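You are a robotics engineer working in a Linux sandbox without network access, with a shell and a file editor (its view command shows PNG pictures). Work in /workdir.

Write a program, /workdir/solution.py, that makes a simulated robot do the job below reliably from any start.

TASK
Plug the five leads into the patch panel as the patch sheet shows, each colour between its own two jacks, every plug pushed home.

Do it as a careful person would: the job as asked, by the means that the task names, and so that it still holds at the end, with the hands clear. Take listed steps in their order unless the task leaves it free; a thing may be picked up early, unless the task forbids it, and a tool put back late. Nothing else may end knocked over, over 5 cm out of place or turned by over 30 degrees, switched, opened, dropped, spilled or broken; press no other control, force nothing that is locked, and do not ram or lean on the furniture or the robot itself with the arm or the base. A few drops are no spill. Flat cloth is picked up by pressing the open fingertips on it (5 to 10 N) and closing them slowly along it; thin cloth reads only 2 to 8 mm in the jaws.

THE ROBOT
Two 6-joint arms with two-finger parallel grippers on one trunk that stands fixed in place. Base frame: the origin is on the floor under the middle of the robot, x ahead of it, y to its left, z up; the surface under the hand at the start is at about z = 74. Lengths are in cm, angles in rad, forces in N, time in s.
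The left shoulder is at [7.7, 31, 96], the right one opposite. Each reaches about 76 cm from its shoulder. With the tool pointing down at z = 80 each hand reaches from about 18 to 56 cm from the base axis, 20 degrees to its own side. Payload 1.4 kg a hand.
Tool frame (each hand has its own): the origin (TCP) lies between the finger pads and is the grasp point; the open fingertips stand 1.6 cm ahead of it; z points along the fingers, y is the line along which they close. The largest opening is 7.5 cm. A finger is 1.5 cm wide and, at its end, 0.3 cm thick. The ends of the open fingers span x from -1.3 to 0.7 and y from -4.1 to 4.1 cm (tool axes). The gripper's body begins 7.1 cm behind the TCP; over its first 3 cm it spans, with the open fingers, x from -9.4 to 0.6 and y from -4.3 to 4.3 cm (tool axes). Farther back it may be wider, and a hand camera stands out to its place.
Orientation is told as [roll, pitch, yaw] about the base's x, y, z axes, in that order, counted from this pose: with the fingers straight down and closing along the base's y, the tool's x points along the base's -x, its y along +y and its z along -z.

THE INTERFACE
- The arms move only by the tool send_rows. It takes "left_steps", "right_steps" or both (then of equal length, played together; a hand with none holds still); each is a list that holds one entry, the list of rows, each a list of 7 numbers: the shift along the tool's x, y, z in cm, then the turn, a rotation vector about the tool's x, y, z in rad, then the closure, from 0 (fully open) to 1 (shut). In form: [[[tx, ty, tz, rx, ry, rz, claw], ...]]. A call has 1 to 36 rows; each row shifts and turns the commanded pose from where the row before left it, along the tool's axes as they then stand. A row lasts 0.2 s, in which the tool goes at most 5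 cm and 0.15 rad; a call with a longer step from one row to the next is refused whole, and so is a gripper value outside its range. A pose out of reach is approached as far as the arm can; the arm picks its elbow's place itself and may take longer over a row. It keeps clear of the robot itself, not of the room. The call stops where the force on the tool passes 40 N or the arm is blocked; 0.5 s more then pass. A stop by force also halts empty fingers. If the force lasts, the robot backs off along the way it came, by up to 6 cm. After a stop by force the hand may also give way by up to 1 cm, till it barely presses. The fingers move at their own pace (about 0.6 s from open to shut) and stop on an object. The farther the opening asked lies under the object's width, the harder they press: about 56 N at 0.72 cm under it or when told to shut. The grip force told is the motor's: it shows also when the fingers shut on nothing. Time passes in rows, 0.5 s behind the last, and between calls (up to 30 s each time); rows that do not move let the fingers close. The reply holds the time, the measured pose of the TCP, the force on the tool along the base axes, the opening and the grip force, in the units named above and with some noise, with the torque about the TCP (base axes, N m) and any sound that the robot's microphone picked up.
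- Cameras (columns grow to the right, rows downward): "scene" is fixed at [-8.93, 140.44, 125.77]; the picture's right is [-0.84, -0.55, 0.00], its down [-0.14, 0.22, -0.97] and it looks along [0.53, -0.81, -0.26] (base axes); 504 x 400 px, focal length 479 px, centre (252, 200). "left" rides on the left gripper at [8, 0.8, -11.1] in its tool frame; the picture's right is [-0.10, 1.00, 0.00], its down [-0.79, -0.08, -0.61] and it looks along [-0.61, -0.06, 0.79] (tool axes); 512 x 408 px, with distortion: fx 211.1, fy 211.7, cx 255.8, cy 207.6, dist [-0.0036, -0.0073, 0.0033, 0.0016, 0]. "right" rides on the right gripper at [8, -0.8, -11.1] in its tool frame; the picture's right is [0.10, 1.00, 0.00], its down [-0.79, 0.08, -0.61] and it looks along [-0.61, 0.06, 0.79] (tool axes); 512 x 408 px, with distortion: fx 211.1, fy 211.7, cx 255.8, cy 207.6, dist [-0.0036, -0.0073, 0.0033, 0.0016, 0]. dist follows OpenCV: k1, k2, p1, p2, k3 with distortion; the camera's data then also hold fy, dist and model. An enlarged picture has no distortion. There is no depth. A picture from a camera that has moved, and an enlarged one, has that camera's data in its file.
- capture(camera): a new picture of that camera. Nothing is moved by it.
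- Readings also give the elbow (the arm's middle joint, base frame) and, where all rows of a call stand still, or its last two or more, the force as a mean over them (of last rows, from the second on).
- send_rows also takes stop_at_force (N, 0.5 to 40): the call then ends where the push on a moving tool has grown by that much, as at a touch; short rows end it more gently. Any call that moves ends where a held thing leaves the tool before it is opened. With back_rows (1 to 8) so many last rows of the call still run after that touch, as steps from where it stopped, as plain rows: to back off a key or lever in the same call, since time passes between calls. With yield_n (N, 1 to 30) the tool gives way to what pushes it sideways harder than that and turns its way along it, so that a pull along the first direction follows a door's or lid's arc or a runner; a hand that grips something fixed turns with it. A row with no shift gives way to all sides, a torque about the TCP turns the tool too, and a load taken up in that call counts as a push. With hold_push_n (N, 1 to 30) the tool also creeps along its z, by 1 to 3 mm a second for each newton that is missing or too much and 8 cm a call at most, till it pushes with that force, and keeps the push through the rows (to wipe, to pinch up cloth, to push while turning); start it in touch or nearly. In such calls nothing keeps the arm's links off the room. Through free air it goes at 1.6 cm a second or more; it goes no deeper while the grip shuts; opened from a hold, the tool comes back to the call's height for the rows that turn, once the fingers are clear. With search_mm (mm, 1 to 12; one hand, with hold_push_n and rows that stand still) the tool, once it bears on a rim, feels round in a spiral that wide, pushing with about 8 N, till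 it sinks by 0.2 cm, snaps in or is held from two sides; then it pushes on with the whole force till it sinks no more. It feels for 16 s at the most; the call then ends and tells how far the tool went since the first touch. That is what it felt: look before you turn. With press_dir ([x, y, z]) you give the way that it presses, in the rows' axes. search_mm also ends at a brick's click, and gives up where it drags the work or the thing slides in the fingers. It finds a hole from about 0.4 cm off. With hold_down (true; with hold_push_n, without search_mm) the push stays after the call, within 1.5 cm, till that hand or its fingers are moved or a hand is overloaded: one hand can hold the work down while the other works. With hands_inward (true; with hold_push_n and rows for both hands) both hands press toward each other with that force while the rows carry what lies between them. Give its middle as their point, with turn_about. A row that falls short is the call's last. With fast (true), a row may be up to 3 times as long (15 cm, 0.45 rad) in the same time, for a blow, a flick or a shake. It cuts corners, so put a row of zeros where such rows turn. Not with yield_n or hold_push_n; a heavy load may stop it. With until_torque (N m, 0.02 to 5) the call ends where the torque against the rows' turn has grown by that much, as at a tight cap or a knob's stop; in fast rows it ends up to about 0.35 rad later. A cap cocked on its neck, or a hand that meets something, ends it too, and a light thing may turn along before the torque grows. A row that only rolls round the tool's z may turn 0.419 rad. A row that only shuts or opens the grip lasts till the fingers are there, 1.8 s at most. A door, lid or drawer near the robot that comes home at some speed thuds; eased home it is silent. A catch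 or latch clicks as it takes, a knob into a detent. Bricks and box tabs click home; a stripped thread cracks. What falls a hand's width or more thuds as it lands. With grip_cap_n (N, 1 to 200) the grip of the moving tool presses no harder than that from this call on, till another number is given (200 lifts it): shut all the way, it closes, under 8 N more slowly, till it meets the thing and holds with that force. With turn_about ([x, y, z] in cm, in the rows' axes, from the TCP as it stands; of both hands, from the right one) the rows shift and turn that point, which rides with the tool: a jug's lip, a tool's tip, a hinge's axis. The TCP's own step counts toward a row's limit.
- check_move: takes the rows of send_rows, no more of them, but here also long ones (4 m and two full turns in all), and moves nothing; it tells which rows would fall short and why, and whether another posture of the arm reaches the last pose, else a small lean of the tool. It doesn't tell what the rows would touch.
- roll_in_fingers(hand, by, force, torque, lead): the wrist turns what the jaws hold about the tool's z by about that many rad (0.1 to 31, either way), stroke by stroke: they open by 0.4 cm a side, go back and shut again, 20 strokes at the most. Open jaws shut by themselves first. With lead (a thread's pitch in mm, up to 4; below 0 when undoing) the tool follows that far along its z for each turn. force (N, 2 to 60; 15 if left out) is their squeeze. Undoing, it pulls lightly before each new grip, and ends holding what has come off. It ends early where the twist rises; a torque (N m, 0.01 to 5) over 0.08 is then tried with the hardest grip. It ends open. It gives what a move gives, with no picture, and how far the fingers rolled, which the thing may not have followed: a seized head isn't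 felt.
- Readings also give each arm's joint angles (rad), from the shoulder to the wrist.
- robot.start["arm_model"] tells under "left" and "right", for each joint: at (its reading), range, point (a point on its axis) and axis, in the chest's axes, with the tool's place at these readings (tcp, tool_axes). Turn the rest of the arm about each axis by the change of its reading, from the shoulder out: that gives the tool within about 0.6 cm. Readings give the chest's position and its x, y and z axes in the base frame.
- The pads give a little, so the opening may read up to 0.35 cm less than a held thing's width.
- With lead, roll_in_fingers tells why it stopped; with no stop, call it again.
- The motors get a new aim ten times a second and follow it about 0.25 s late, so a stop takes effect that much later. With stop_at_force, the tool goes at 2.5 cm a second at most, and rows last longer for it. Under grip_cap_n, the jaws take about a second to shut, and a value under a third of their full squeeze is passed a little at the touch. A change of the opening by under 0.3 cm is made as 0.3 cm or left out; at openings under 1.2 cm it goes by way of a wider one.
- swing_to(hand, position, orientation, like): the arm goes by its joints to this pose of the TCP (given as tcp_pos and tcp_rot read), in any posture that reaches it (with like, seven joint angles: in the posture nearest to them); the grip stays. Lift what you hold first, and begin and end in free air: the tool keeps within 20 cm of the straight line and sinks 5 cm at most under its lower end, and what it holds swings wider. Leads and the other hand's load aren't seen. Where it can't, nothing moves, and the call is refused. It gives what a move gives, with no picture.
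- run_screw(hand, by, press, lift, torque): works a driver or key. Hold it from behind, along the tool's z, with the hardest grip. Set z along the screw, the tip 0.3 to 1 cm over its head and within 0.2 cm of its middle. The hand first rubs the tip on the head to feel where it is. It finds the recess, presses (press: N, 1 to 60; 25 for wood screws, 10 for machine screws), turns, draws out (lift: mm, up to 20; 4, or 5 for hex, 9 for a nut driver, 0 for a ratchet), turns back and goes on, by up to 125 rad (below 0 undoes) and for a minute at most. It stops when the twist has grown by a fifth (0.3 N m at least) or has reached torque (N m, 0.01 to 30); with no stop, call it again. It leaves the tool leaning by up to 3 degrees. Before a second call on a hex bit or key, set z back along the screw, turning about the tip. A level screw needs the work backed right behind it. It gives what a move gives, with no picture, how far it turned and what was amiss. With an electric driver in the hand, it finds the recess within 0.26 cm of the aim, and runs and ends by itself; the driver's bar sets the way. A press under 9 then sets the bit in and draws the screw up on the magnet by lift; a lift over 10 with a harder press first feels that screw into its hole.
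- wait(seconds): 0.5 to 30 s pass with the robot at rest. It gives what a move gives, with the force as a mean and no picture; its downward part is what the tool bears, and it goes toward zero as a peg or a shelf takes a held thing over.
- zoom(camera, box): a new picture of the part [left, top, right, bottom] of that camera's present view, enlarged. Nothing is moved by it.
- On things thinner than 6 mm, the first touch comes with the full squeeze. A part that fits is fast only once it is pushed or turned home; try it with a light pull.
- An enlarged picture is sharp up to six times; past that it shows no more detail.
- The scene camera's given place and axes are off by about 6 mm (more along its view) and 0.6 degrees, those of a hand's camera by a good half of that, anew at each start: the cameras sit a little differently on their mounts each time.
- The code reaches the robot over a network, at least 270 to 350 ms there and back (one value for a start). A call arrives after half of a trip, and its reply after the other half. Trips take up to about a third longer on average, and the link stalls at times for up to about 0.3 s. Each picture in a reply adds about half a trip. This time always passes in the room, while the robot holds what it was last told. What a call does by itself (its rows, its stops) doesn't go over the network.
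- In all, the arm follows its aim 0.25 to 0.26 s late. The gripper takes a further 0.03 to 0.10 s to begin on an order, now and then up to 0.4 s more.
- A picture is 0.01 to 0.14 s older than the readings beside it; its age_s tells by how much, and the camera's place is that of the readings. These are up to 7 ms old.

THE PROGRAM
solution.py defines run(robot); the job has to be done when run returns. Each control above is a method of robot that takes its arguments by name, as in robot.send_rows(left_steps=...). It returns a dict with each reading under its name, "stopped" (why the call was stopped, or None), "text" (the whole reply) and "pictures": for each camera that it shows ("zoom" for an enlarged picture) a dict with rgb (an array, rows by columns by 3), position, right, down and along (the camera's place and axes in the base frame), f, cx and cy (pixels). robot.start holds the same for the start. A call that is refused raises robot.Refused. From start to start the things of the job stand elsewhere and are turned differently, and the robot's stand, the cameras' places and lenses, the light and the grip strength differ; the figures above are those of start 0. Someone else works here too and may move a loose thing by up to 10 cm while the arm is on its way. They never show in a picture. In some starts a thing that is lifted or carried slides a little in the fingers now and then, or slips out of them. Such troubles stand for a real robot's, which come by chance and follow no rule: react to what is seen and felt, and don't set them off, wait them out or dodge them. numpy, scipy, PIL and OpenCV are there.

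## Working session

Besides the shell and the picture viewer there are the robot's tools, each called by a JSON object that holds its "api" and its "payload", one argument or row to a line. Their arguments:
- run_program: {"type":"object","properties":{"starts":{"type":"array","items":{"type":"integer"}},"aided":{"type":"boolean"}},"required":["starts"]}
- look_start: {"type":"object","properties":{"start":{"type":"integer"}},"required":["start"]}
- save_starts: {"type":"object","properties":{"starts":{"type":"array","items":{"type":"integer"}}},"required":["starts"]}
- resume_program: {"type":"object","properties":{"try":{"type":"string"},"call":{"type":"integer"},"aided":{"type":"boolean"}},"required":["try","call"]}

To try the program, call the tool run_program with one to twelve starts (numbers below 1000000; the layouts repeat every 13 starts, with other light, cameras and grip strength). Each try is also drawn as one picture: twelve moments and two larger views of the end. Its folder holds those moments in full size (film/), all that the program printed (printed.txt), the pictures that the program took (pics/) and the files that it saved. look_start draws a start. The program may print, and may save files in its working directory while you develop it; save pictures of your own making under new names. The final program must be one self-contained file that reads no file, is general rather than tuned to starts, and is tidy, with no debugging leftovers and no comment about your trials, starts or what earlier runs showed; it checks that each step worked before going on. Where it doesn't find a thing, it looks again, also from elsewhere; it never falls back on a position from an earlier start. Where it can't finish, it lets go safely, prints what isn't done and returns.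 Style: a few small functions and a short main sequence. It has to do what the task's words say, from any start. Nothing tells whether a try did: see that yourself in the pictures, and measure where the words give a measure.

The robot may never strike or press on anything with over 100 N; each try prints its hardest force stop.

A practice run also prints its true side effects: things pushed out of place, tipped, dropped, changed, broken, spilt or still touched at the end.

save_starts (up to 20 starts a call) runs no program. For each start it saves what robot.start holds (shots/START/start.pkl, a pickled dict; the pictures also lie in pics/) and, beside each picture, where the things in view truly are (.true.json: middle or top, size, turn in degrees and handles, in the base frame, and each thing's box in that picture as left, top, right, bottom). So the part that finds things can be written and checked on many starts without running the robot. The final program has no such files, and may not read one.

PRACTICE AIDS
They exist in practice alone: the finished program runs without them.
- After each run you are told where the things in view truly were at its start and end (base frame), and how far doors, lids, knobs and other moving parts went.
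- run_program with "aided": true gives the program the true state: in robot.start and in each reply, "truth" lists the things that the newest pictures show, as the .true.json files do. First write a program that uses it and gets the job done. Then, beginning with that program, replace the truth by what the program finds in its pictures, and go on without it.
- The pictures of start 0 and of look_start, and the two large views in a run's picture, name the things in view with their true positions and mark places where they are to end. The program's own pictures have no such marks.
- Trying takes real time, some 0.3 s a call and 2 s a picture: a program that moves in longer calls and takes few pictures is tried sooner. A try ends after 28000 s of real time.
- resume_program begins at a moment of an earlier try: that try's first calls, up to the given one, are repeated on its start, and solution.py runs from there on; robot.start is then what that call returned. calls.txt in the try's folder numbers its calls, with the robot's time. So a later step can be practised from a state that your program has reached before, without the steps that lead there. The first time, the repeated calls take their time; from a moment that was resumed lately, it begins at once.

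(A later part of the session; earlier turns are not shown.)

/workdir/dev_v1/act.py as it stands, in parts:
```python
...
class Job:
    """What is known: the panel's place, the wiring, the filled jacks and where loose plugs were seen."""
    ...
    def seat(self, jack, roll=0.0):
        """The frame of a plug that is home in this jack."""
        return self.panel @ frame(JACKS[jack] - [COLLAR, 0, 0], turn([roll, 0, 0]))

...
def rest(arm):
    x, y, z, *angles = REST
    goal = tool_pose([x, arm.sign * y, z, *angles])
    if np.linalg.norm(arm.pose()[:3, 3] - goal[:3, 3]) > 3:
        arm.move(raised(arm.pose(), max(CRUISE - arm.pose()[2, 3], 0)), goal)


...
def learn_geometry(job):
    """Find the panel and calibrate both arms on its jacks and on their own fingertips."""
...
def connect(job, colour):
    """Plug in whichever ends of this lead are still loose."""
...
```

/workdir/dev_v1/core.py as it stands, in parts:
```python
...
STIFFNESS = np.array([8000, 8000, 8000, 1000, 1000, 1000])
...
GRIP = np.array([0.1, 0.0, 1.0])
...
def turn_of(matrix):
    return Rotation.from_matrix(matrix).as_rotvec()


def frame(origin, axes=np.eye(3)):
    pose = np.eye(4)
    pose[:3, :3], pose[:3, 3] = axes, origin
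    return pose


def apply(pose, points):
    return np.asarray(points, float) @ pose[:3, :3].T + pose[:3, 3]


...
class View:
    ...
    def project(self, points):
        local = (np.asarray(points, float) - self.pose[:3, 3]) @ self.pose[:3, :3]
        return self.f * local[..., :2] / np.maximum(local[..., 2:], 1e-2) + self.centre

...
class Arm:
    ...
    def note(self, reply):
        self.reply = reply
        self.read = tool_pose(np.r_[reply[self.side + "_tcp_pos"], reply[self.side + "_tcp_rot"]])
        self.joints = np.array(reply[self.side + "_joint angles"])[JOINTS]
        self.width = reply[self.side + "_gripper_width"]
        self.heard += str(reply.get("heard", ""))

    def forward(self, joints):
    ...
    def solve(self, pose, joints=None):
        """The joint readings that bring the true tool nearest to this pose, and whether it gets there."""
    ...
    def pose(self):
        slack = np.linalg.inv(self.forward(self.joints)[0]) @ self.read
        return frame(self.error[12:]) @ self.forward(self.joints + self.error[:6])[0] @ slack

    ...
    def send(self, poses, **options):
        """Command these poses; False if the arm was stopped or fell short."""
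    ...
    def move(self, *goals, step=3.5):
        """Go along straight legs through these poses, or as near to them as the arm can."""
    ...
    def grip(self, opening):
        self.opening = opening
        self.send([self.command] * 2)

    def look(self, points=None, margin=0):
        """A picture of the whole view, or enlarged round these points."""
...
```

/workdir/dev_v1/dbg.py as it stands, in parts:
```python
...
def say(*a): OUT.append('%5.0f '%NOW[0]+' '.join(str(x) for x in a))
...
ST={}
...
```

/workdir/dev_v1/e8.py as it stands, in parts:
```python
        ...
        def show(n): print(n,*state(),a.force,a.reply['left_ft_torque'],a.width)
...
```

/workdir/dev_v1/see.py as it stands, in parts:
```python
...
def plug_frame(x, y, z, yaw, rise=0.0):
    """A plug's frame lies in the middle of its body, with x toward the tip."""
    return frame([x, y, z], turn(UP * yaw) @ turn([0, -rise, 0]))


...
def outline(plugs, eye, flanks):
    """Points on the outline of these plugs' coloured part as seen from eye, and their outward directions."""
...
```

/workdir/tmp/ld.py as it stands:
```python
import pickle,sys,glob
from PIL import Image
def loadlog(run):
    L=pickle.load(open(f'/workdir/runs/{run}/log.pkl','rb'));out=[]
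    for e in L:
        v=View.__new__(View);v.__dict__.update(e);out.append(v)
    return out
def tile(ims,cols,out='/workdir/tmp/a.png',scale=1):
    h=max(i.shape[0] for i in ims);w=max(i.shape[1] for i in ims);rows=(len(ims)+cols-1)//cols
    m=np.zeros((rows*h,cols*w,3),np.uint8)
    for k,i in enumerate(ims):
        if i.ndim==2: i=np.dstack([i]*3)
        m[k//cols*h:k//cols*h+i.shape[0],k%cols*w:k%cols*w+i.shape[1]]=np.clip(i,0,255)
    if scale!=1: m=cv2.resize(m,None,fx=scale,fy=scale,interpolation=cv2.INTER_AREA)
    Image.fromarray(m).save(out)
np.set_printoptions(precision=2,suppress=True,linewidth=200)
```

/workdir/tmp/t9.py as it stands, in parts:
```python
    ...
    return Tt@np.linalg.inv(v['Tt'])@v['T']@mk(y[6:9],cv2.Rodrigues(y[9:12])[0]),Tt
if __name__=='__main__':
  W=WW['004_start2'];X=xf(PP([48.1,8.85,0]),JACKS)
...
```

```bash
cd /workdir && for s in 1 2; do echo "== $s"; grep -E "push|!|snapped|gap |take |enter|laid|connect \(" runs/012_start$s/trace.txt | grep -v "fit take" | cut -c1-200; done
```

```text
== 1
   92 > connect (, white)
  119    take right white <29.9 20.4 74.7 y123 r-0> pitch,yaw [-0.7  0. ] -> [ 0.12 -0.    0.1 ] 1.36
  137      push 4 0 True [-1.34 -0.02 -0.1 ] [-4.4, -0.6, 0.0] 1.36 dev 2.1
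  137    enter True
  139      push 14 0 True [-0.41 -0.36 -0.02] [-13.5, -1.3, -1.2] 1.36 dev 8.4
  140      push 19 0 True [ 0.07 -0.57  0.09] [-21.1, -2.7, 0.3] 1.36 dev 12.0
  141      push 23 0 True [ 0.31 -0.73  0.13] [-23.2, 2.7, 1.3] 1.36 dev 14.8
  143      push 26 0 True [ 0.52 -0.85  0.19] [-25.7, 0.6, 0.0] 1.36 dev 16.7
  149    ! right push {'heard': 'snap'} [46.17  8.53 82.15  0.04 -0.72 -0.08]
  149      push 26 0.5 True [ 1.45 -0.78  0.25] [-22.5, 3.5, -1.2] 1.36 dev 16.1
  155    snapped True
  155    gap 2 -0.09
  183    take left white <33.9 23.0 74.7 y123 r0> pitch,yaw [-0.1   3.14] -> [0.13 0.   0.12] 1.34
  192    laid <37.7 13.3 74.8 y68 r0>
  220    take right white <40.1 16.4 74.7 y78 r-1> pitch,yaw [-0.7  0. ] -> [ 0.28 -0.    0.07] 1.33
  237      push 4 0 True [-1.5   0.02 -0.07] [-3.7, -0.6, 0.3] 1.33 dev 2.0
  237    enter True
  238      push 14 0 True [-0.46 -0.17  0.1 ] [-13.1, -1.9, -0.4] 1.33 dev 8.2
  240      push 19 0 True [ 0.1  -0.35  0.32] [-18.1, -1.1, -1.7] 1.33 dev 11.7
  242    ! right push {'heard': 'snap'} [45.66 -1.64 78.83  0.04 -0.79 -0.09]
  242      push 23 0 True [ 1.   -0.42  0.38] [-20.1, -1.1, -2.0] 1.33 dev 14.1
  247    snapped True
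  247    gap 9 -1.01
  247 > connect (, blue)
  271    take left blue <42.3 27.7 74.7 y34 r0> pitch,yaw [-0.7  0. ] -> [0.01 0.   0.29] 1.31
  289      push 4 0 True [-1.5   0.03  0.24] [-4.2, 2.4, -0.3] 1.31 dev 1.9
  289    enter True
  290      push 14 0 True [-0.31  0.07  0.28] [-12.8, -0.4, -1.5] 1.33 dev 8.5
  292    ! left push {'heard': 'snap'} [45.22 -7.91 79.05 -0.05 -0.79  0.06]
  292      push 19 0 True [0.91 0.1  0.32] [-16.3, 2.2, -3.4] 1.33 dev 11.7
  297    snapped True
  297    gap 10 -0.10
  318    take left blue <36.9 22.1 74.7 y78 r0> pitch,yaw [-0.7  0. ] -> [-0.02  0.    0.01] 1.36
  336      push 4 0 True [-1.43 -0.04 -0.02] [-3.3, 1.7, -3.6] 1.36 dev 2.2
  336    enter True
  337      push 14 0 True [-0.41  0.06  0.08] [-13.3, 3.5, -1.4] 1.36 dev 8.5
  339      push 19 0 True [0.02 0.15 0.13] [-21.2, 3.8, 0.2] 1.36 dev 12.3
  340      push 23 0 True [1.07 0.17 0.26] [-20.8, 1.8, -2.3] 1.36 dev 14.4
  342    ! left push {'heard': 'snap'} [ 45.72 -11.29  82.29  -0.02  -0.74   0.04]
  342      push 26 0 True [1.41 0.23 0.27] [-28.2, 1.5, 0.9] 1.36 dev 16.9
  347    snapped True
  347    gap 5 -0.11
  347 > connect (, red)
  375    take right red <57.5 -31.6 74.7 y11 r-5> pitch,yaw [-0.7  0. ] -> None 2.35
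  394    take right red <57.6 -31.8 74.7 y11 r-5> pitch,yaw [-0.7  0. ] -> [ 0.37 -0.    0.58] 1.3
  413      push 4 0 True [-1.44 -0.11  0.24] [-5.6, -1.7, 1.8] 1.3 dev 1.9
  413    enter True
  415      push 14 0 True [-0.28 -0.44  0.34] [-14.1, -0.2, -0.6] 1.3 dev 8.1
  416    ! right push {'heard': 'snap'} [45.61  5.27 79.41  0.03 -0.78 -0.09]
  416      push 19 0 True [ 0.89 -0.56  0.37] [-19.1, -1.9, -0.3] 1.3 dev 11.3
  421    snapped True
  421    gap 8 -0.11
  441    take right red <41.6 -30.4 74.8 y-63 r-7> pitch,yaw [-0.7  0. ] -> [-0.12 -0.   -0.1 ] 1.36
  459      push 4 0 True [-1.42 -0.01  0.19] [-3.6, -1.3, -2.2] 1.36 dev 2.3
  459    enter True
  461      push 14 0 True [-0.06 -0.35  0.25] [-12.0, -0.7, -2.0] 1.36 dev 8.5
  462      push 19 0 True [ 0.6  -0.62  0.25] [-18.4, -1.1, -1.8] 1.36 dev 12.2
  464    ! right push {'heard': 'snap'} [45.73 15.42 81.91  0.27 -0.83 -0.26]
  464      push 23 0 True [ 1.4  -0.78  0.31] [-23.0, -2.0, -1.2] 1.36 dev 14.6
  470    snapped True
  470    gap 1 -0.05
  470 > connect (, yellow)
  490    take right yellow <41.5 -26.3 74.7 y48 r0> pitch,yaw [-0.7  0. ] -> [-0.05  0.    0.06] 1.31
  508      push 4 0 True [-1.69 -0.07  0.02] [-5.5, -3.3, 0.8] 1.31 dev 2.3
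  508    enter True
  510      push 14 0 True [-0.53 -0.39  0.31] [-12.4, 0.1, -1.9] 1.33 dev 8.2
  511      push 19 0 True [-0.22 -0.65  0.41] [-21.0, -2.5, -1.4] 1.3 dev 12.3
  513      push 23 0 True [-0.02 -0.82  0.45] [-23.5, -0.6, -1.6] 1.3 dev 14.9
  514      push 26 0 True [ 0.67 -0.9   0.49] [-24.0, -0.5, -1.5] 1.3 dev 16.4
  520    ! right push {'heard': 'snap'} [45.66 11.96 79.04  0.03 -0.76 -0.09]
  520      push 26 0.5 True [ 1.16 -0.92  0.5 ] [-24.6, 3.0, 0.0] 1.31 dev 16.6
  526    snapped True
  526    gap 7 -0.03
  554    take left yellow <35.5 -15.0 74.8 y-63 r-4> pitch,yaw [-0.7  0. ] -> [0.04 0.   0.16] 1.35
  571      push 4 0 True [-2.25  0.07  0.15] [-3.3, -0.2, -1.4] 1.35 dev 3.3
  573      push 9 0 True [-1.84  0.05  0.26] [-5.7, -0.7, -3.7] 1.35 dev 7.6
  573    enter True
  574      push 14 0 True [-0.98  0.01  0.31] [-7.5, 0.0, -6.3] 1.35 dev 11.5
  576      push 19 0 True [-0.5  -0.01  0.39] [-18.5, 1.4, -2.6] 1.35 dev 15.8
  577      push 23 0 True [-0.4   0.01  0.46] [-19.9, 0.1, -3.9] 1.35 dev 19.3
  579    ! left push {'stopped': 'stopped in row 3 (left hand): the arm was blocked; the commanded pose is now the measured one'} [43.8  23.55 82.1  -0.01 -0.73 -0.01]
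  579      push 26 0 False [-0.99 -0.03  0.23] [-0.3, 0.7, -2.0] 1.35 dev 0.0
  581    ! left push {'stopped': 'stopped in row 10 (left hand): the arm was blocked; the commanded pose is now the measured one'} [44.45 23.52 82.04 -0.02 -0.76 -0.  ]
  581      push 26 0.5 False [-0.31 -0.06  0.2 ] [1.5, -0.9, -3.9] 1.35 dev 0.0
  584    ! left push {'stopped': 'stopped in row 9 (left hand): the arm was blocked; the commanded pose is now the measured one', 'heard': 'snap'} [44.78 23.47 82.06 -0.05 -0.79  0.02]
  584      push 31 0 False [ 0.05 -0.12  0.25] [-1.4, 0.1, -3.1] 1.35 dev 0.0
  589    snapped True
  589    gap 0 -0.09
  589 > connect (, green)
  607    take left green <47.6 48.7 74.7 y-38 r1> pitch,yaw [-0.7  0. ] -> [ 0.01 -0.    0.3 ] 1.33
  624      push 4 0 True [-2.62  0.   -0.06] [-7.7, 0.3, 3.6] 1.33 dev 3.5
  626      push 9 0 True [-2.42 -0.03  0.07] [-12.4, 0.5, 2.0] 1.33 dev 7.7
  632      push 4 0.6 True [-1.62 -0.03  0.11] [-4.0, -0.1, -1.0] 1.33 dev 3.0
  632    enter True
  634      push 14 0 True [-0.88 -0.08  0.45] [-10.2, 0.8, -3.1] 1.33 dev 11.4
  636      push 19 0 True [-0.61 -0.09  0.53] [-20.7, 1.7, -0.5] 1.33 dev 15.9
  637      push 23 0 True [-0.52 -0.09  0.6 ] [-24.2, 1.2, -2.8] 1.33 dev 19.2
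  638    ! left push {'stopped': 'stopped in row 3 (left hand): the arm was blocked; the commanded pose is now the measured one'} [43.62 20.02 78.85 -0.02 -0.72  0.  ]
  638      push 26 0 False [-1.06 -0.08  0.29] [1.4, 1.7, -3.2] 1.33 dev 0.0
  641    ! left push {'stopped': 'stopped in row 10 (left hand): the arm was blocked; the commanded pose is now the measured one'} [43.61 20.04 78.86 -0.04 -0.73  0.02]
  641      push 26 0.5 False [-1.06 -0.07  0.31] [0.4, 0.5, -2.4] 1.33 dev 0.0
  644    ! left push {'stopped': 'stopped in row 9 (left hand): the arm was blocked; the commanded pose is now the measured one'} [43.57 19.98 78.91 -0.07 -0.76  0.03]
  644      push 31 0 False [-1.07 -0.16  0.4 ] [-0.1, 0.2, -1.2] 1.33 dev 0.0
  645    ! left push {'stopped': 'stopped in row 4 (left hand): the force on the tool passed its limit at 40 N (the readings are from after the stop); the commanded pose is now the measured one'} [43.
  645      push 36 0 False [-1.09 -0.06  0.45] [1.6, 0.5, -2.5] 1.33 dev 0.0
  647    ! left push {'stopped': 'stopped in row 4 (left hand): the force on the tool passed its limit at 40 N (the readings are from after the stop); the commanded pose is now the measured one'} [43.
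  647      push 38 0 False [-1.25 -0.02  0.63] [-2.1, 1.0, 1.4] 1.33 dev 0.0
  652    snapped False
  652    gap 6 1.14
  670    take left green <43.3 44.4 74.7 y40 r0> pitch,yaw [-0.7  0. ] -> [-0.04 -0.    0.16] 1.36
  688      push 4 0 True [-1.5  -0.07  0.09] [-3.5, 1.3, -0.9] 1.36 dev 2.4
  688    enter True
  690      push 14 0 True [-0.57 -0.03  0.15] [-12.0, 2.3, -3.0] 1.36 dev 9.1
  692      push 19 0 True [-0.32 -0.01  0.22] [-20.5, 1.6, -1.3] 1.36 dev 13.0
  693      push 23 0 True [-0.03  0.05  0.27] [-22.8, 0.9, -1.3] 1.36 dev 15.7
  694    ! left push {'heard': 'snap'} [45.33  2.6  82.23 -0.07 -0.75  0.07]
  694      push 26 0 True [0.89 0.04 0.33] [-21.8, 2.5, -3.5] 1.36 dev 17.4
  700    snapped True
  700    gap 3 0.03
== 2
   96 > connect (, white)
  124    take right white <29.9 12.4 74.8 y128 r0> pitch,yaw [-0.7  0. ] -> [ 0.08 -0.   -0.1 ] 1.31
  143      push 4 0 True [-1.25 -0.06  0.07] [-4.8, -2.9, -0.7] 1.33 dev 1.9
  143    enter True
  144      push 14 0 True [ 0.05 -0.41  0.19] [-10.1, 1.3, -0.4] 1.33 dev 8.3
  146    ! right push {'heard': 'snap'} [45.87 13.67 82.15 -0.02 -0.72 -0.03]
  146      push 19 0 True [ 1.19 -0.57  0.32] [-16.9, 3.7, 0.8] 1.33 dev 11.8
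  152    snapped True
  152    gap 2 -0.06
  187    take right white <20.7 19.2 74.8 y103 r-2> pitch,yaw [-0.7  0. ] -> [ 0.55 -0.    0.57] 1.31
  206      push 4 0 True [-2.02 -0.06  0.27] [-5.0, -0.8, -0.2] 1.31 dev 2.5
  207      push 9 0 True [-1.16 -0.25  0.41] [-6.7, 0.7, -4.5] 1.31 dev 5.4
  207    enter True
  209      push 14 0 True [-0.94 -0.41  0.46] [-15.2, -0.1, -0.2] 1.31 dev 9.4
  210      push 19 0 True [-0.76 -0.52  0.52] [-21.0, -0.9, -0.9] 1.31 dev 12.7
  212      push 23 0 True [-0.61 -0.63  0.58] [-23.7, -1.1, -3.6] 1.31 dev 15.4
  213      push 26 0 True [-0.51 -0.73  0.65] [-27.8, -1.5, -1.8] 1.31 dev 17.4
  219      push 26 0.5 True [-0.5  -0.72  0.64] [-26.5, 0.2, -0.8] 1.31 dev 17.5
  221    ! right push {'stopped': 'stopped in row 3 (right hand): the arm was blocked; the commanded pose is now the measured one'} [43.84  3.5  79.21  0.04 -0.62 -0.05]
  221      push 31 0 False [-1.36 -0.12  0.27] [-1.7, 0.2, -5.3] 1.31 dev 0.0
  224    ! right push {'stopped': 'stopped in row 9 (right hand): the arm was blocked; the commanded pose is now the measured one', 'heard': 'snap'} [46.26  3.43 79.13  0.11 -0.71 -0.09]
  224      push 36 0 False [ 1.19 -0.11  0.22] [-1.9, 0.0, -3.3] 1.33 dev 0.0
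  230    snapped True
  230    gap 9 -0.81
  230 > connect (, blue)
  253    take left blue <39.1 35.7 74.7 y25 r0> pitch,yaw [-0.7  0. ] -> [0.01 0.   0.48] 1.31
  271      push 4 0 True [-1.49  0.05  0.11] [-3.1, 2.0, -2.5] 1.31 dev 2.3
  271    enter True
  273      push 14 0 True [-0.34  0.18  0.31] [-13.3, 0.7, -1.9] 1.31 dev 8.1
  275    ! left push {'heard': 'snap'} [45.25 -3.   79.14 -0.05 -0.79  0.06]
  275      push 19 0 True [0.84 0.27 0.34] [-16.6, 0.8, -2.9] 1.31 dev 11.3
  280    snapped True
  280    gap 10 -0.08
  302    take left blue <34.2 25.8 74.7 y64 r-0> pitch,yaw [-0.7  0. ] -> [0.07 0.   0.2 ] 1.31
  320      push 4 0 True [-1.26 -0.02  0.04] [-2.9, 2.4, -1.1] 1.31 dev 1.7
  320    enter True
  321      push 14 0 True [-0.02  0.2   0.13] [-12.0, -0.1, -1.5] 1.31 dev 7.7
  323      push 19 0 True [1.   0.34 0.22] [-17.0, 0.4, -3.9] 1.31 dev 11.0
  324    ! left push {'heard': 'snap'} [45.99 -6.32 82.39 -0.04 -0.74  0.06]
  324      push 23 0 True [1.49 0.45 0.23] [-24.3, 2.5, -1.8] 1.31 dev 14.1
  330    snapped True
  330    gap 5 -0.07
  330 > connect (, red)
  355    take right red <41.0 -21.3 74.7 y0 r-0> pitch,yaw [-0.7  0. ] -> [ 0.01 -0.   -0.  ] 1.31
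  374      push 4 0 True [-1.44 -0.11  0.07] [-3.3, -0.1, 0.5] 1.31 dev 1.8
  374    enter True
  375      push 14 0 True [-0.23 -0.44  0.27] [-14.2, -2.7, -1.7] 1.31 dev 7.8
  377    ! right push {'heard': 'snap'} [45.39 10.16 78.72  0.01 -0.77 -0.05]
  377      push 19 0 True [ 0.91 -0.58  0.33] [-15.2, 0.7, -2.9] 1.31 dev 11.2
  382    snapped True
  382    gap 8 -0.07
  409    ! left take {'stopped': 'stopped in row 2 (left hand): the force on the tool passed its limit at 40 N (the readings are from after the stop); the commanded pose is now the measured one'} [ 36
  410    take left red <36.4 -16.7 74.8 y-64 r-2> pitch,yaw [-0.7  0. ] -> [ 0.08 -0.    0.32] 1.31
  428      push 4 0 True [-2.19  0.11  0.15] [-3.6, 0.4, -2.1] 1.31 dev 3.7
  430      push 9 0 True [-1.61  0.19  0.45] [-4.8, -0.5, -5.6] 1.33 dev 7.3
  430    enter True
  431      push 14 0 True [-1.27  0.24  0.61] [-16.6, 0.4, -0.3] 1.38 dev 11.6
  433      push 19 0 True [-1.12  0.28  0.7 ] [-19.3, 0.0, -2.0] 1.38 dev 15.7
  434      push 23 0 True [-0.99  0.3   0.74] [-25.6, 0.2, 0.3] 1.38 dev 18.8
  436    ! left push {'stopped': 'stopped in row 3 (left hand): the arm was blocked; the commanded pose is now the measured one'} [42.98 21.43 82.3  -0.05 -0.69  0.01]
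  436      push 26 0 False [-1.64  0.1   0.42] [1.6, 1.8, -4.3] 1.33 dev 0.0
  438    ! left push {'stopped': 'stopped in row 10 (left hand): the arm was blocked; the commanded pose is now the measured one'} [42.98 21.45 82.3  -0.06 -0.69  0.01]
  438      push 26 0.5 False [-1.64  0.12  0.42] [1.7, -2.8, -4.3] 1.33 dev 0.0
  441    ! left push {'stopped': 'stopped in row 9 (left hand): the arm was blocked; the commanded pose is now the measured one'} [42.99 21.47 82.29 -0.08 -0.72  0.03]
  441      push 31 0 False [-1.61  0.11  0.44] [-0.9, -1.5, -5.3] 1.38 dev 0.0
  444    ! left push {'stopped': 'stopped in row 9 (left hand): the force on the tool passed its limit at 46 N (the readings are from after the stop); the commanded pose is now the measured one'} [43.
  444      push 36 0 False [-1.54  0.15  0.47] [-4.3, 0.4, -0.6] 1.38 dev 0.0
  445    ! left push {'stopped': 'stopped in row 5 (left hand): the force on the tool passed its limit at 40 N (the readings are from after the stop); the commanded pose is now the measured one'} [42.
  445      push 38 0 False [-1.6   0.12  0.51] [0.6, -1.1, -4.7] 1.31 dev 0.0
  450    snapped False
  450    gap 1 2.37
  450 > connect (, green)
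  470    take left green <56.9 40.8 74.7 y-4 r-5> pitch,yaw [-0.7  0. ] -> [-0.03  0.    0.36] 1.31
  488      push 4 0 True [-1.63  0.05  0.09] [-5.9, 0.1, 0.6] 1.31 dev 3.7
  488    enter True
  490      push 14 0 True [-0.85  0.14  0.57] [-13.3, 0.6, -1.2] 1.31 dev 11.8
  491      push 19 0 True [-0.72  0.2   0.65] [-18.6, -0.1, -1.4] 1.31 dev 16.5
  493      push 23 0 True [-0.6   0.23  0.73] [-22.3, 0.6, -3.5] 1.31 dev 19.8
  494    ! left push {'stopped': 'stopped in row 3 (left hand): the arm was blocked; the commanded pose is now the measured one'} [43.41 24.8  78.95 -0.03 -0.72  0.01]
  494      push 26 0 False [-1.22  0.02  0.34] [1.5, -0.2, -3.4] 1.31 dev 0.0
  497    ! left push {'stopped': 'stopped in row 9 (left hand): the arm was blocked; the commanded pose is now the measured one'} [43.44 24.82 78.95 -0.04 -0.72  0.01]
  497      push 26 0.5 False [-1.18  0.03  0.35] [2.5, -0.4, -3.2] 1.31 dev 0.0
  500    ! left push {'stopped': 'stopped in row 9 (left hand): the arm was blocked; the commanded pose is now the measured one'} [43.43 24.77 78.97 -0.05 -0.75  0.02]
  500      push 31 0 False [-1.16 -0.02  0.4 ] [0.0, -0.4, -2.2] 1.31 dev 0.0
  501    ! left push {'stopped': 'stopped in row 4 (left hand): the force on the tool passed its limit at 40 N (the readings are from after the stop); the commanded pose is now the measured one'} [43.
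  501      push 36 0 False [-1.24 -0.    0.44] [-1.1, 0.7, 0.2] 1.31 dev 0.0
  503    ! left push {'stopped': 'stopped in row 4 (left hand): the force on the tool passed its limit at 40 N (the readings are from after the stop); the commanded pose is now the measured one'} [43.
  503      push 38 0 False [-0.94 -0.02  1.22] [1.5, -0.4, 1.2] 0.0 dev 0.0
  508    snapped False
  508    gap 6 1.36
  527    take left green <47.4 44.4 74.7 y21 r-5> pitch,yaw [-0.7  0. ] -> [-0.04  0.    0.67] 1.31
  546      push 4 0 True [-1.55  0.12  0.42] [-3.8, 0.1, -1.4] 1.31 dev 2.9
  546    enter True
  548      push 14 0 True [-0.9   0.27  0.47] [-13.8, 0.3, -2.8] 1.31 dev 9.7
  549      push 19 0 True [0.04 0.29 0.43] [-18.4, 0.7, -3.8] 1.31 dev 12.9
  550    ! left push {'heard': 'snap'} [45.6   7.57 82.84 -0.02 -0.76  0.03]
  550      push 23 0 True [1.11 0.35 0.45] [-22.2, 1.3, -3.5] 1.31 dev 15.4
  556    snapped True
  556    gap 3 -0.09
  556 > connect (, yellow)
  592    take right yellow <54.0 -32.9 74.7 y36 r-3> pitch,yaw [-0.7  0. ] -> [ 0.05 -0.    0.4 ] 1.31
  604    laid <37.5 -21.1 74.8 y-35 r0>
  629    take right yellow <38.4 -20.8 74.8 y10 r1> pitch,yaw [-0.7  0. ] -> [-0.04 -0.    0.16] 1.31
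  637    laid <37.5 -21.1 74.8 y-35 r0>
  654    take right yellow <38.9 -20.4 74.8 y-3 r1> pitch,yaw [-0.7  0. ] -> None 2.51
  679    take right yellow <38.9 -20.4 74.8 y-3 r1> pitch,yaw [-0.7  0. ] -> [-0.02 -0.    0.02] 1.31
  687    laid <37.5 -21.1 74.8 y-35 r0>
  711    take right yellow <39.3 -20.6 74.8 y-7 r1> pitch,yaw [-0.7  0. ] -> [ 0.03  0.   -0.06] 1.31
  719    laid <37.5 -21.1 74.8 y-35 r0>
  734    ! left take {'left hand out of reach, approached as far as the arm can': "row 20 (row 20: the arm can't take that pose from this posture; short by 0.7 cm and 0.0 rad)"} [ 37.19 -19.92  93.3  
  734    take left yellow <38.6 -20.8 74.8 y-18 r-0> pitch,yaw [-0.7  0. ] -> None 4.53
  765    take left yellow <38.6 -20.8 74.8 y-17 r-1> pitch,yaw [-0.7  0. ] -> [ 0.17 -0.    0.16] 1.31
  783      push 4 0 True [-2.56  0.1   0.09] [-7.5, 0.1, 2.3] 1.31 dev 3.1
  785      push 9 0 True [-1.56  0.13  0.63] [-10.4, 1.5, 1.0] 1.31 dev 6.2
  785    enter True
  787      push 14 0 True [-1.39  0.19  0.7 ] [-18.6, 2.2, 2.3] 1.31 dev 10.9
  788      push 19 0 True [-1.27  0.2   0.77] [-21.2, 1.3, -0.5] 1.31 dev 14.8
  790      push 23 0 True [-1.15  0.23  0.86] [-25.1, 0.6, -1.9] 1.31 dev 17.9
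  792    ! left push {'stopped': 'stopped in row 3 (left hand): the arm was blocked; the commanded pose is now the measured one'} [42.97 17.78 78.92 -0.   -0.69 -0.  ]
  792      push 26 0 False [-1.76  0.05  0.51] [0.8, -1.2, -4.4] 1.31 dev 0.0
  796    ! left push {'stopped': 'stopped in row 21 (left hand): the arm was blocked; the commanded pose is now the measured one'} [42.97 17.79 78.91 -0.02 -0.71  0.01]
  796      push 26 0.5 False [-1.75  0.05  0.52] [0.7, 0.1, -2.3] 1.31 dev 0.0
  799    ! left push {'stopped': 'stopped in row 8 (left hand): the arm was blocked; the commanded pose is now the measured one'} [43.68 17.73 78.87 -0.04 -0.74  0.02]
  799      push 31 0 False [-1.01 -0.02  0.5 ] [-0.3, 0.2, -4.1] 1.31 dev 0.0
  802    ! left push {'stopped': 'stopped in row 9 (left hand): the arm was blocked; the commanded pose is now the measured one'} [44.65 17.8  78.87 -0.08 -0.79  0.05]
  802      push 36 0 False [0.01 0.03 0.56] [-1.1, -0.9, -3.9] 1.33 dev 0.0
  803    ! left push {'stopped': 'stopped in row 4 (left hand): the force on the tool passed its limit at 41 N (the readings are from after the stop); the commanded pose is now the measured one'} [44.
  803      push 38 0 False [-0.02  0.03  0.55] [-2.0, 0.0, 1.4] 1.31 dev 0.0
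  808    snapped False
  808    gap 7 0.37
  838    take left yellow <34.3 -11.7 74.8 y-69 r-4> pitch,yaw [-0.7  0. ] -> [ 0.15 -0.    0.24] 1.33
  856      push 4 0 True [-1.65 -0.09  0.14] [-0.9, 0.8, -3.1] 1.33 dev 3.0
  856    enter True
  858      push 14 0 True [-0.54  0.03  0.24] [-10.6, 0.2, -4.8] 1.33 dev 11.1
  860      push 19 0 True [-0.17  0.15  0.3 ] [-21.1, 1.2, -0.5] 1.33 dev 15.8
  862      push 23 0 True [0.54 0.16 0.38] [-19.1, 0.0, -7.1] 1.33 dev 18.9
  863    ! left push {'stopped': 'stopped in row 3 (left hand): the arm was blocked; the commanded pose is now the measured one', 'heard': 'snap'} [45.03 28.26 81.92 -0.01 -0.7  -0.  ]
  863      push 26 0 False [ 0.33 -0.    0.11] [2.3, -1.3, -4.6] 1.33 dev 0.0
  868    snapped True
  868    gap 0 -0.11
```

```bash
cd /workdir && sed -n '/connect (, yellow/,$p' runs/012_start3/trace.txt | grep -v "fit take" | cut -c1-190 | head -90; grep -E "snapped|gap " runs/012_start[34]/trace.txt | awk '{printf "%s %s %s | ", $3,$4,$5}'
```

```text
  562 > connect (, yellow)
  570     wide #110 right yellow 4 [ 45.73 -34.44  91.91]
  570      verify yellow #111 <49.9 -45.8 74.7 y27 r-1> q0.71
  570      verify yellow #112 <48.2 -42.1 74.7 y27 r-1> q0.92
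  570      verify yellow #113 <40.4 -49.8 74.7 y-170 r5> q0.41
  570   plans 2 of ways [('l', np.float64(-0.7), 0, 0.0), ('l', np.float64(-0.7), 7, 0.0), ('r', np.float64(-0.7), 0, 0.6), ('r', np.float64(-0.7), 7, 0.0), ('l', np.float64(-0.55), 0, 0.0)]
  586    take right yellow <48.2 -42.1 74.7 y27 r-1> pitch,yaw [-0.7  0. ] -> [ 0.09 -0.    0.53] 1.35
  594    carry True T[36.63 12.53 78.96  0.   -0.7  -0.  ] 1.35
  596      ring #116 [ 0.   -0.03  0.04] q0.79
  596      fit aim #116 <39.9 12.6 77.7 y-0 r-1> q0.94 d [ 0.08  0.06 -0.06] [-0.    0.02  0.  ]
  606      push 4 0 True [-1.61 -0.09 -0.09] [-4.9, -4.3, 1.0] 1.35 dev 2.2
  606    enter True
  608      push 14 0 True [-0.52 -0.23  0.05] [-12.7, 0.1, 0.1] 1.35 dev 8.3
  609      push 19 0 True [-0.09 -0.35  0.09] [-21.5, -4.4, 1.2] 1.35 dev 12.1
  611    ! right push {'heard': 'snap'} [45.5  12.05 79.16  0.01 -0.76 -0.07]
  611      push 23 0 True [ 1.04 -0.42  0.18] [-23.4, -3.6, -0.2] 1.35 dev 14.1
  616    snapped True
  616      ring #117 [0.   0.12 0.08] q0.92
  616      fit gap_at #117 <45.5 12.6 77.7 y1 r2> q0.74 d [ 0.2  -0.03  0.02] [ 0.   -0.03  0.01]
  616    gap 7 0.10
  622     wide #118 right yellow 0 [ 45.73 -34.27  92.5 ]
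  624     wide #119 right yellow 6 [ 37.93 -28.17  94.01]
  624      verify yellow #120 <34.2 -14.9 74.8 y-72 r-5> q0.95
  624      verify yellow #121 <47.0 17.1 74.6 y-2 r-3> q0.68
  624      verify yellow #122 <26.5 0.1 74.7 y136 r-0> q0.42
  624      verify yellow #123 <30.8 -6.4 74.8 y-70 r-1> q0.49
  624      verify yellow #124 <47.0 16.9 74.7 y-7 r0> q0.65
  624      verify yellow #125 <31.0 -9.1 74.7 y6 r0> q0.38
  624   plans 2 of ways [('l', np.float64(-0.7), 0, 0.0), ('r', np.float64(-0.7), 0, 0.6), ('l', np.float64(-0.55), 0, 0.0)] -> ('left', 0, 0.0)
  642    take left yellow <34.2 -14.9 74.8 y-72 r-5> pitch,yaw [-0.7  0. ] -> None 2.47
  652     wide #128 right yellow 7 [34.83 -2.42 94.99]
  652      verify yellow #129 <34.1 -15.0 74.8 y-73 r1> q0.97
  652      verify yellow #130 <42.0 14.7 74.7 y174 r1> q0.40
  652      verify yellow #131 <37.4 12.9 74.7 y5 r1> q0.38
  652      verify yellow #132 <31.2 11.5 74.8 y27 r1> q0.50
  652   plans 2 of ways [('l', np.float64(-0.7), 0, 0.0), ('r', np.float64(-0.7), 0, 0.6), ('l', np.float64(-0.55), 0, 0.0)] -> ('left', 0, 0.0)
  670    take left yellow <34.1 -15.0 74.8 y-73 r1> pitch,yaw [-0.7  0. ] -> None 2.47
  680     wide #135 right yellow 8 [35.07 -2.23 95.18]
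  680      verify yellow #136 <34.1 -15.0 74.8 y-73 r1> q0.97
  680      verify yellow #137 <36.0 12.6 74.7 y-161 r-1> q0.40
  680      verify yellow #138 <41.4 14.6 74.8 y-179 r3> q0.32
  680      verify yellow #139 <31.1 11.6 74.7 y27 r-1> q0.49
  680      verify yellow #140 <31.1 11.6 74.8 y26 r1> q0.43
  680   plans 2 of ways [('l', np.float64(-0.7), 0, 0.0), ('r', np.float64(-0.7), 0, 0.6), ('l', np.float64(-0.55), 0, 0.0)] -> ('left', 0, 0.0)
  698    take left yellow <34.1 -15.0 74.8 y-73 r1> pitch,yaw [-0.7  0. ] -> None 2.47
  708     wide #143 right yellow 6 [34.95 -2.28 95.18]
  708      verify yellow #144 <34.1 -15.0 74.8 y-73 r1> q0.97
  708      verify yellow #145 <36.0 12.6 74.7 y-161 r-2> q0.38
  708      verify yellow #146 <41.7 14.6 74.7 y174 r3> q0.32
  708      verify yellow #147 <31.2 11.6 74.7 y26 r-0> q0.45
  708      verify yellow #148 <31.6 -8.6 74.8 y110 r2> q0.40
  708   plans 2 of ways [('l', np.float64(-0.7), 0, 0.0), ('r', np.float64(-0.7), 0, 0.6), ('l', np.float64(-0.55), 0, 0.0)] -> ('left', 0, 0.0)
  724    take left yellow <34.1 -15.0 74.8 y-73 r1> pitch,yaw [-0.7  0. ] -> None 4.47
  733     wide #150 right yellow 9 [35.02 -2.43 95.13]
  733      verify yellow #151 <34.1 -15.0 74.8 y-73 r0> q0.97
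  733      verify yellow #152 <41.6 13.6 74.7 y4 r-1> q0.28
  733      verify yellow #153 <37.4 12.9 74.7 y5 r1> q0.38
  733      verify yellow #154 <31.1 11.6 74.7 y27 r0> q0.53
  733   plans 2 of ways [('l', np.float64(-0.7), 0, 0.0), ('r', np.float64(-0.7), 0, 0.6), ('l', np.float64(-0.55), 0, 0.0)] -> ('left', 0, 0.0)
  748    take left yellow <34.1 -15.0 74.8 y-73 r0> pitch,yaw [-0.7  0. ] -> None 4.47
  758     wide #156 right yellow 7 [34.95 -2.39 95.08]
  758      verify yellow #157 <34.1 -15.0 74.8 y-73 r1> q0.97
  758      verify yellow #158 <41.6 13.7 74.7 y4 r-0> q0.26
  758      verify yellow #159 <37.3 12.9 74.7 y5 r1> q0.40
  758      verify yellow #160 <54.7 -49.3 74.7 y-2 r-3> q0.26
  758   plans 2 of ways [('l', np.float64(-0.7), 0, 0.0), ('r', np.float64(-0.7), 0, 0.6), ('l', np.float64(-0.55), 0, 0.0)] -> ('left', 0, 0.0)
  775    take left yellow <34.1 -15.0 74.8 y-73 r1> pitch,yaw [-0.7  0. ] -> None 2.47
  785     wide #163 right yellow 7 [34.96 -2.43 95.2 ]
  785      verify yellow #164 <34.1 -15.1 74.8 y-73 r1> q0.97
  785      verify yellow #165 <36.0 12.6 74.7 y-161 r-2> q0.40
  785      verify yellow #166 <42.0 14.6 74.7 y177 r2> q0.30
  785      verify yellow #167 <31.2 11.6 74.7 y26 r1> q0.49
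  785      verify yellow #168 <31.2 11.6 74.8 y27 r-1> q0.46
  785   plans 2 of ways [('l', np.float64(-0.7), 0, 0.0), ('r', np.float64(-0.7), 0, 0.6), ('l', np.float64(-0.55), 0, 0.0)] -> ('left', 0, 0.0)
  800    take left yellow <34.1 -15.1 74.8 y-73 r1> pitch,yaw [-0.7  0. ] -> None 4.47
  810     wide #170 right yellow 8 [35.01 -2.32 95.16]
  810      verify yellow #171 <34.1 -15.0 74.8 y-73 r1> q0.97
  810      verify yellow #172 <41.7 14.5 74.8 y-178 r0> q0.23
  810      verify yellow #173 <37.2 12.9 74.7 y6 r2> q0.39
  810      verify yellow #174 <31.2 11.6 74.7 y26 r2> q0.48
  810      verify yellow #175 <31.2 11.6 74.7 y27 r-0> q0.52
  810   plans 2 of ways [('l', np.float64(-0.7), 0, 0.0), ('r', np.float64(-0.7), 0, 0.6), ('l', np.float64(-0.55), 0, 0.0)] -> ('left', 0, 0.0)
  828    take left yellow <34.1 -15.0 74.8 y-73 r1> pitch,yaw [-0.7  0. ] -> None 2.47
  838     wide #178 right yellow 7 [34.95 -2.35 95.19]
  838      verify yellow #179 <34.1 -15.0 74.8 y-73 r0> q0.97
  838      verify yellow #180 <37.6 12.9 74.7 y4 r0> q0.37
  838      verify yellow #181 <42.0 14.6 74.8 y173 r3> q0.37
  838      verify yellow #182 <52.3 -49.7 74.8 y-35 r-3> q0.00
  838      verify yellow #183 <31.2 11.5 74.7 y26 r0> q0.48
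  838      verify yellow #184 <24.2 7.6 74.8 y-137 r-0> q0.39
snapped True  | gap 2 -0.02 | snapped True  | gap 9 -0.85 | snapped True  | gap 10 -0.02 | snapped True  | gap 5 -0.10 | snapped True  | gap 8 -0.06 | snapped True  | gap 1 0.07 | snapped True  | gap 6 -0.04 | snapped True  | gap 3 -0.04 | snapped True  | gap 7 0.10 | snapped True  | gap 2 -0.10 | snapped True  | gap 9 -0.83 | snapped True  | gap 8 -0.04 | snapped True  | gap 1 0.02 | snapped True  | gap 10 -0.06 | snapped True  | gap 5 -0.10 | snapped True  | gap 6 -0.06 | snapped True  | gap 3 -0.05 | snapped True  | gap 7 -0.03 | snapped True  | gap 0 -0.11 | 
```

```bash
cd /workdir && cat > tmp/show.py <<'E'
"""usage: show.py run n n n ...   draws logged views with fits -> tmp/a.png"""
import sys,pickle
sys.path.insert(0,'/workdir')
exec(open('/workdir/dev/core.py').read()+open('/workdir/dev/see.py').read())
exec(open('/workdir/tmp/ld.py').read())
def views(run):
    L=loadlog(run)
    class A: pass
    for v in L:
        v.rgb=cv2.imdecode(v.jpg,1);v.arm=A();v.arm.grey=v.grey;v.arm.side=v.side
    return L
def draw(v,im,plug,col):
    eye=apply(np.linalg.inv(plug),v.pose[:3,3])
    p,_=outline(np.zeros((1,5)),eye,True)
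    for u in v.project(apply(plug,np.r_[p[0],[[5,0,0]]])): cv2.circle(im,(int(round(u[0])),int(round(u[1]))),2,col,-1)
if __name__=='__main__':
    a=sys.argv[1:];sc=1;cols=3
    while a[0][0]=='-':
        if a[0][1]=='s': sc=float(a[0][2:])
        if a[0][1]=='c': cols=int(a[0][2:])
        a=a[1:]
    cache={};ims=[]
    for t in a:
        if not t.isdigit(): run=t;L=cache.setdefault(run,views(run));continue
        v=L[int(t)];im=v.rgb.copy()
        if hasattr(v,'fit'): draw(v,im,v.fit,(255,0,255))
        if hasattr(v,'jack'):
            an=np.linspace(0,6.28,24)
            for u in v.project(apply(v.jack,v.shift+np.c_[0*an,np.sin(an),np.cos(an)])): cv2.circle(im,(int(round(u[0])),int(round(u[1]))),1,(0,255,255),-1)
        cv2.putText(im,'#%s %s %s q%.2f'%(t,v.side,v.tag,getattr(v,'q',0)),(3,14),0,.5,(0,255,255),1);ims.append(im)
    tile(ims,min(cols,len(ims)),scale=sc)
E
sed -n '/ 624   plans/,/ 724 /p' runs/012_start3/trace.txt | grep "fit take"; python3 tmp/show.py 012_start3 119 120 126 127 133 134
```

```text
  639      fit take #126 <34.8 -16.0 74.5 y-72 r-17> q0.83 d [ 1.16  0.17 -0.19] [ 0.    0.2  -0.01]
  642      fit take #127 <34.8 -16.1 74.5 y-74 r-12> q0.56 d [0.17 0.02 0.1 ] [-0.   -0.08 -0.03]
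  667      fit take #133 <34.6 -15.2 74.6 y-73 r1> q0.71 d [ 0.29  0.41 -0.11] [ 0.  0. -0.]
  670      fit take #134 <34.6 -15.3 74.6 y-73 r1> q0.38 d [ 0.08  0.   -0.07] [ 0.   -0.01  0.  ]
  695      fit take #141 <34.6 -15.1 74.6 y-73 r2> q0.72 d [ 0.25  0.44 -0.13] [-0.   -0.01 -0.01]
  698      fit take #142 <34.6 -15.2 74.6 y-74 r1> q0.35 d [ 0.01 -0.    0.  ] [ 0.    0.   -0.01]
  724      fit take #149 <34.6 -15.2 74.6 y-73 r1> q0.70 d [ 0.3   0.43 -0.13] [-0.   -0.01 -0.01]
```

View /workdir/tmp/a.png

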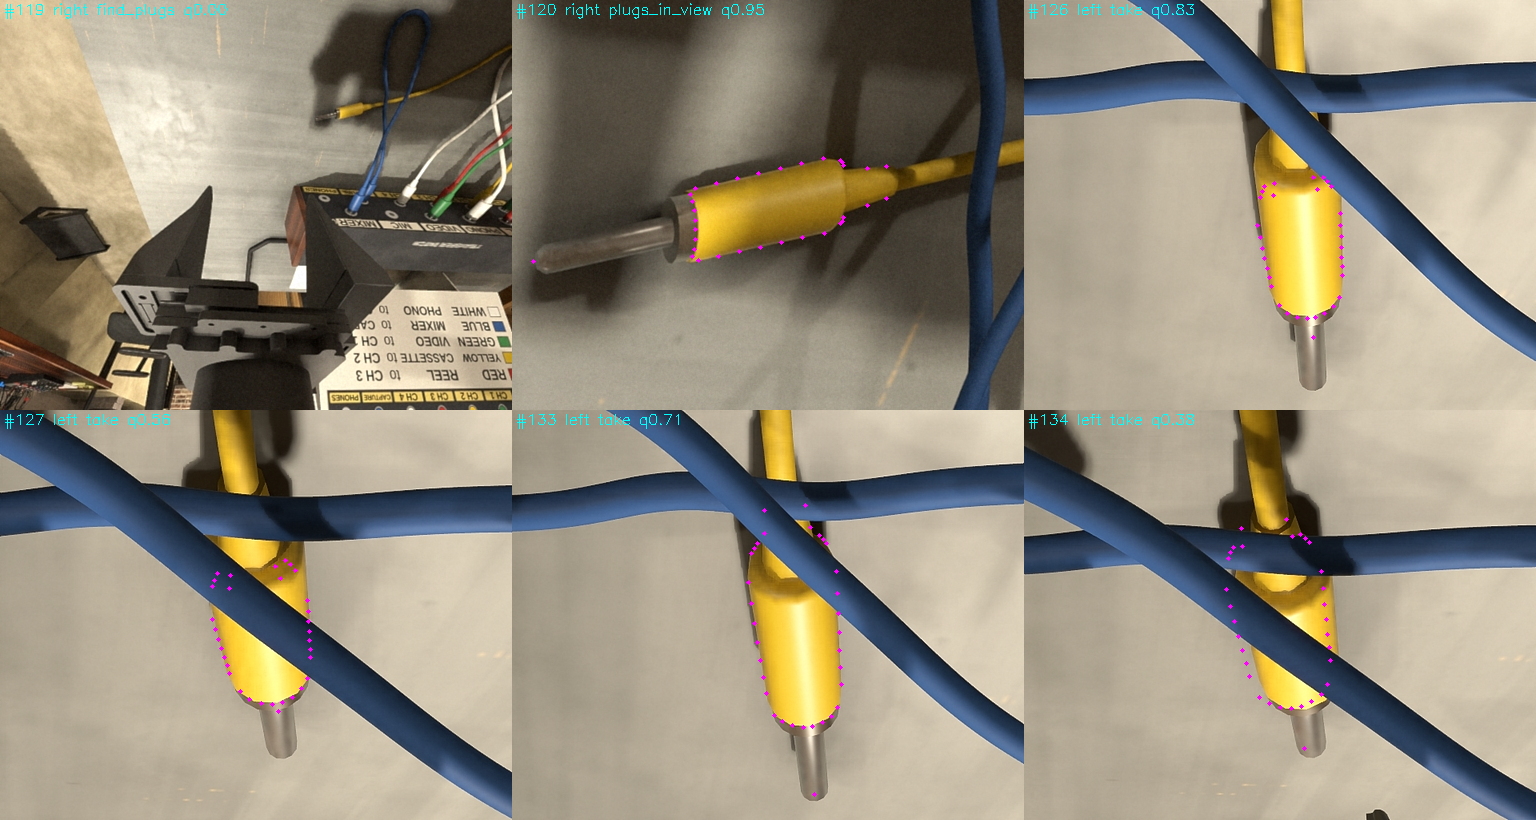

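```bash
cd /workdir
cat > dev/x1.py <<'E'

X=[]
def lean(arm,pose,force,torque):
    joints=arm.solve(pose,arm.joints)[0]
    now,axes,points=arm.forward(joints)
    return arm.forward(joints+(np.cross(axes,apply(now,GRIP)-points)@force+axes@torque)/STIFFNESS)[0]
def probe(arm,seat,slack,F,M=(0,0,0),pic=False):
    cmd=lean(arm,frame(seat[:3,:3]@[.3,0,0])@arm.pose(),np.array(F,float),np.array(M,float))@slack
    ok=arm.send([cmd]*2)
    arm.note(arm.robot.wait(seconds=0.6))
    d=np.linalg.inv(ST['seat'])@arm.pose()@np.linalg.inv(ST['held'])
    r=arm.reply
    n=None
    if pic: n=arm.look().n
    X.append(dict(F=F,M=M,cmd=cmd,q=arm.joints,qc=arm.solve(frame(arm.error[12:])@cmd,arm.joints)[0]+arm.error[:6],read=arm.read,pose=arm.pose(),seat=ST['seat'],held=ST['held'],f=r[arm.side+'_force'],m=r[arm.side+'_ft_torque'],n=n,side=arm.side))
    say('probe',F,M,d[:3,3],np.degrees(turn_of(d[:3,:3])).round(1),r[arm.side+'_force'],r[arm.side+'_ft_torque'],arm.width,'#%s'%n,arm.heard)
    return ok
def drive_home(arm,seat,slack):
    probe(arm,seat,slack,(4,0,0),pic=True)
    probe(arm,seat,slack,(8,0,0),pic=True)
    probe(arm,seat,slack,(12,0,0),pic=True)
    for z in (-2,-4,-6,-8,-4,0,2,4,6,3,0,-3): probe(arm,seat,slack,(12,0,z),pic=z in(-8,6))
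    for y in (3,6,3,0,-3,-6,-3,0): probe(arm,seat,slack,(12,y,-2),pic=abs(y)==6)
    for m in (15,30,0,-15,-30,0): probe(arm,seat,slack,(12,0,-2),(0,m,0),pic=abs(m)==30)
    for f in range(14,30,2):
        if 'snap' in arm.heard or not probe(arm,seat,slack,(f,0,-.15*f),pic=True): break
    probe(arm,seat,slack,(10,0,0),pic=True)
    probe(arm,seat,slack,(0,0,0),pic=True)
    arm.grip(2.3)
    arm.move(*[frame(seat[:3, :3] @ offset) @ arm.pose() for offset in ([-1, 0, 3], [-4, 0, 9])], step=2)
    return "snap" in arm.heard
def _run(robot):
    job=Job(robot);learn_geometry(job)
    job.wiring={'red': [1, 8], 'yellow': [0, 7], 'green': [3, 6], 'blue': [5, 10], 'white': [9, 2]}
    job.lying={'green':[plug_frame(50,42,74.7,0)],'red':[plug_frame(42,-25,74.7,0)]}
    connect(job,'green');connect(job,'red')
    for a in job.arms: rest(a)
    pickle.dump((X,[{k:v for k,v in a.__dict__.items() if k not in('robot','reply')} for a in job.arms],job.panel),open('x.pkl','wb'))
E
cat dev/core.py dev/see.py dev/act.py dev/dbg.py dev/x1.py > solution.py; python3 -c "import solution"
```

```text
(no output)
```

{"api": "run_program", "payload": {
  "starts": [2]
}}

```text
start 2: the program ran to its end; ended at 661 s after 484 calls; force stops 0; side effects: none; picture: runs/013_start2/film.png
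truly, at the start (base frame, cm): red patch lead middle [28.9, -23.9, 74.3]; red jack plug middle [43.1, -21.4, 74.7], turned -89.0 degrees; red jack plug middle [43.1, -26.2, 74.7], turned -89.0 degrees; yellow patch lead middle [46.0, -42.7, 74.2]; yellow jack plug middle [56.0, -32.3, 74.7], turned -53.0 degrees; yellow jack plug middle [58.9, -36.2, 74.7], turned -53.0 degrees; green patch lead middle [44.7, 43.8, 74.3]; green jack plug middle [59.0, 45.4, 74.7], turned -93.0 degrees; green jack plug middle [58.7, 40.6, 74.7], turned -93.0 degrees; blue patch lead middle [26.7, 32.4, 74.3]; blue jack plug middle [38.6, 40.5, 74.7], turned -65.0 degrees; blue jack plug middle [40.6, 36.2, 74.7], turned -65.0 degrees; white patch lead middle [36.9, 0.6, 74.3]; white jack plug middle [26.3, 10.3, 74.7], turned 38.0 degrees; white jack plug middle [30.0, 13.3, 74.7], turned 38.0 degrees
truly, at the end (base frame, cm): red patch lead middle [34.4, 16.9, 77.0]; red jack plug middle [47.1, 10.7, 77.8], turned -90.0 degrees; red jack plug middle [47.0, 21.2, 81.2], turned -90.0 degrees; yellow patch lead middle [46.0, -42.7, 74.2]; yellow jack plug middle [56.0, -32.3, 74.7], turned -53.0 degrees; yellow jack plug middle [58.9, -36.2, 74.7], turned -53.0 degrees; green patch lead middle [35.1, 15.9, 76.6]; green jack plug middle [47.1, 7.2, 81.2], turned -90.0 degrees; green jack plug middle [46.4, 24.7, 77.8], turned -90.0 degrees; blue patch lead middle [25.6, 31.7, 74.3]; blue jack plug middle [30.8, 46.0, 74.7], turned -35.0 degrees; blue jack plug middle [40.6, 36.2, 74.7], turned -65.0 degrees; white patch lead middle [36.9, 0.6, 74.3]; white jack plug middle [26.3, 10.3, 74.7], turned 38.0 degrees; white jack plug middle [30.1, 13.1, 74.8], turned 39.0 degrees
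filled 4
```

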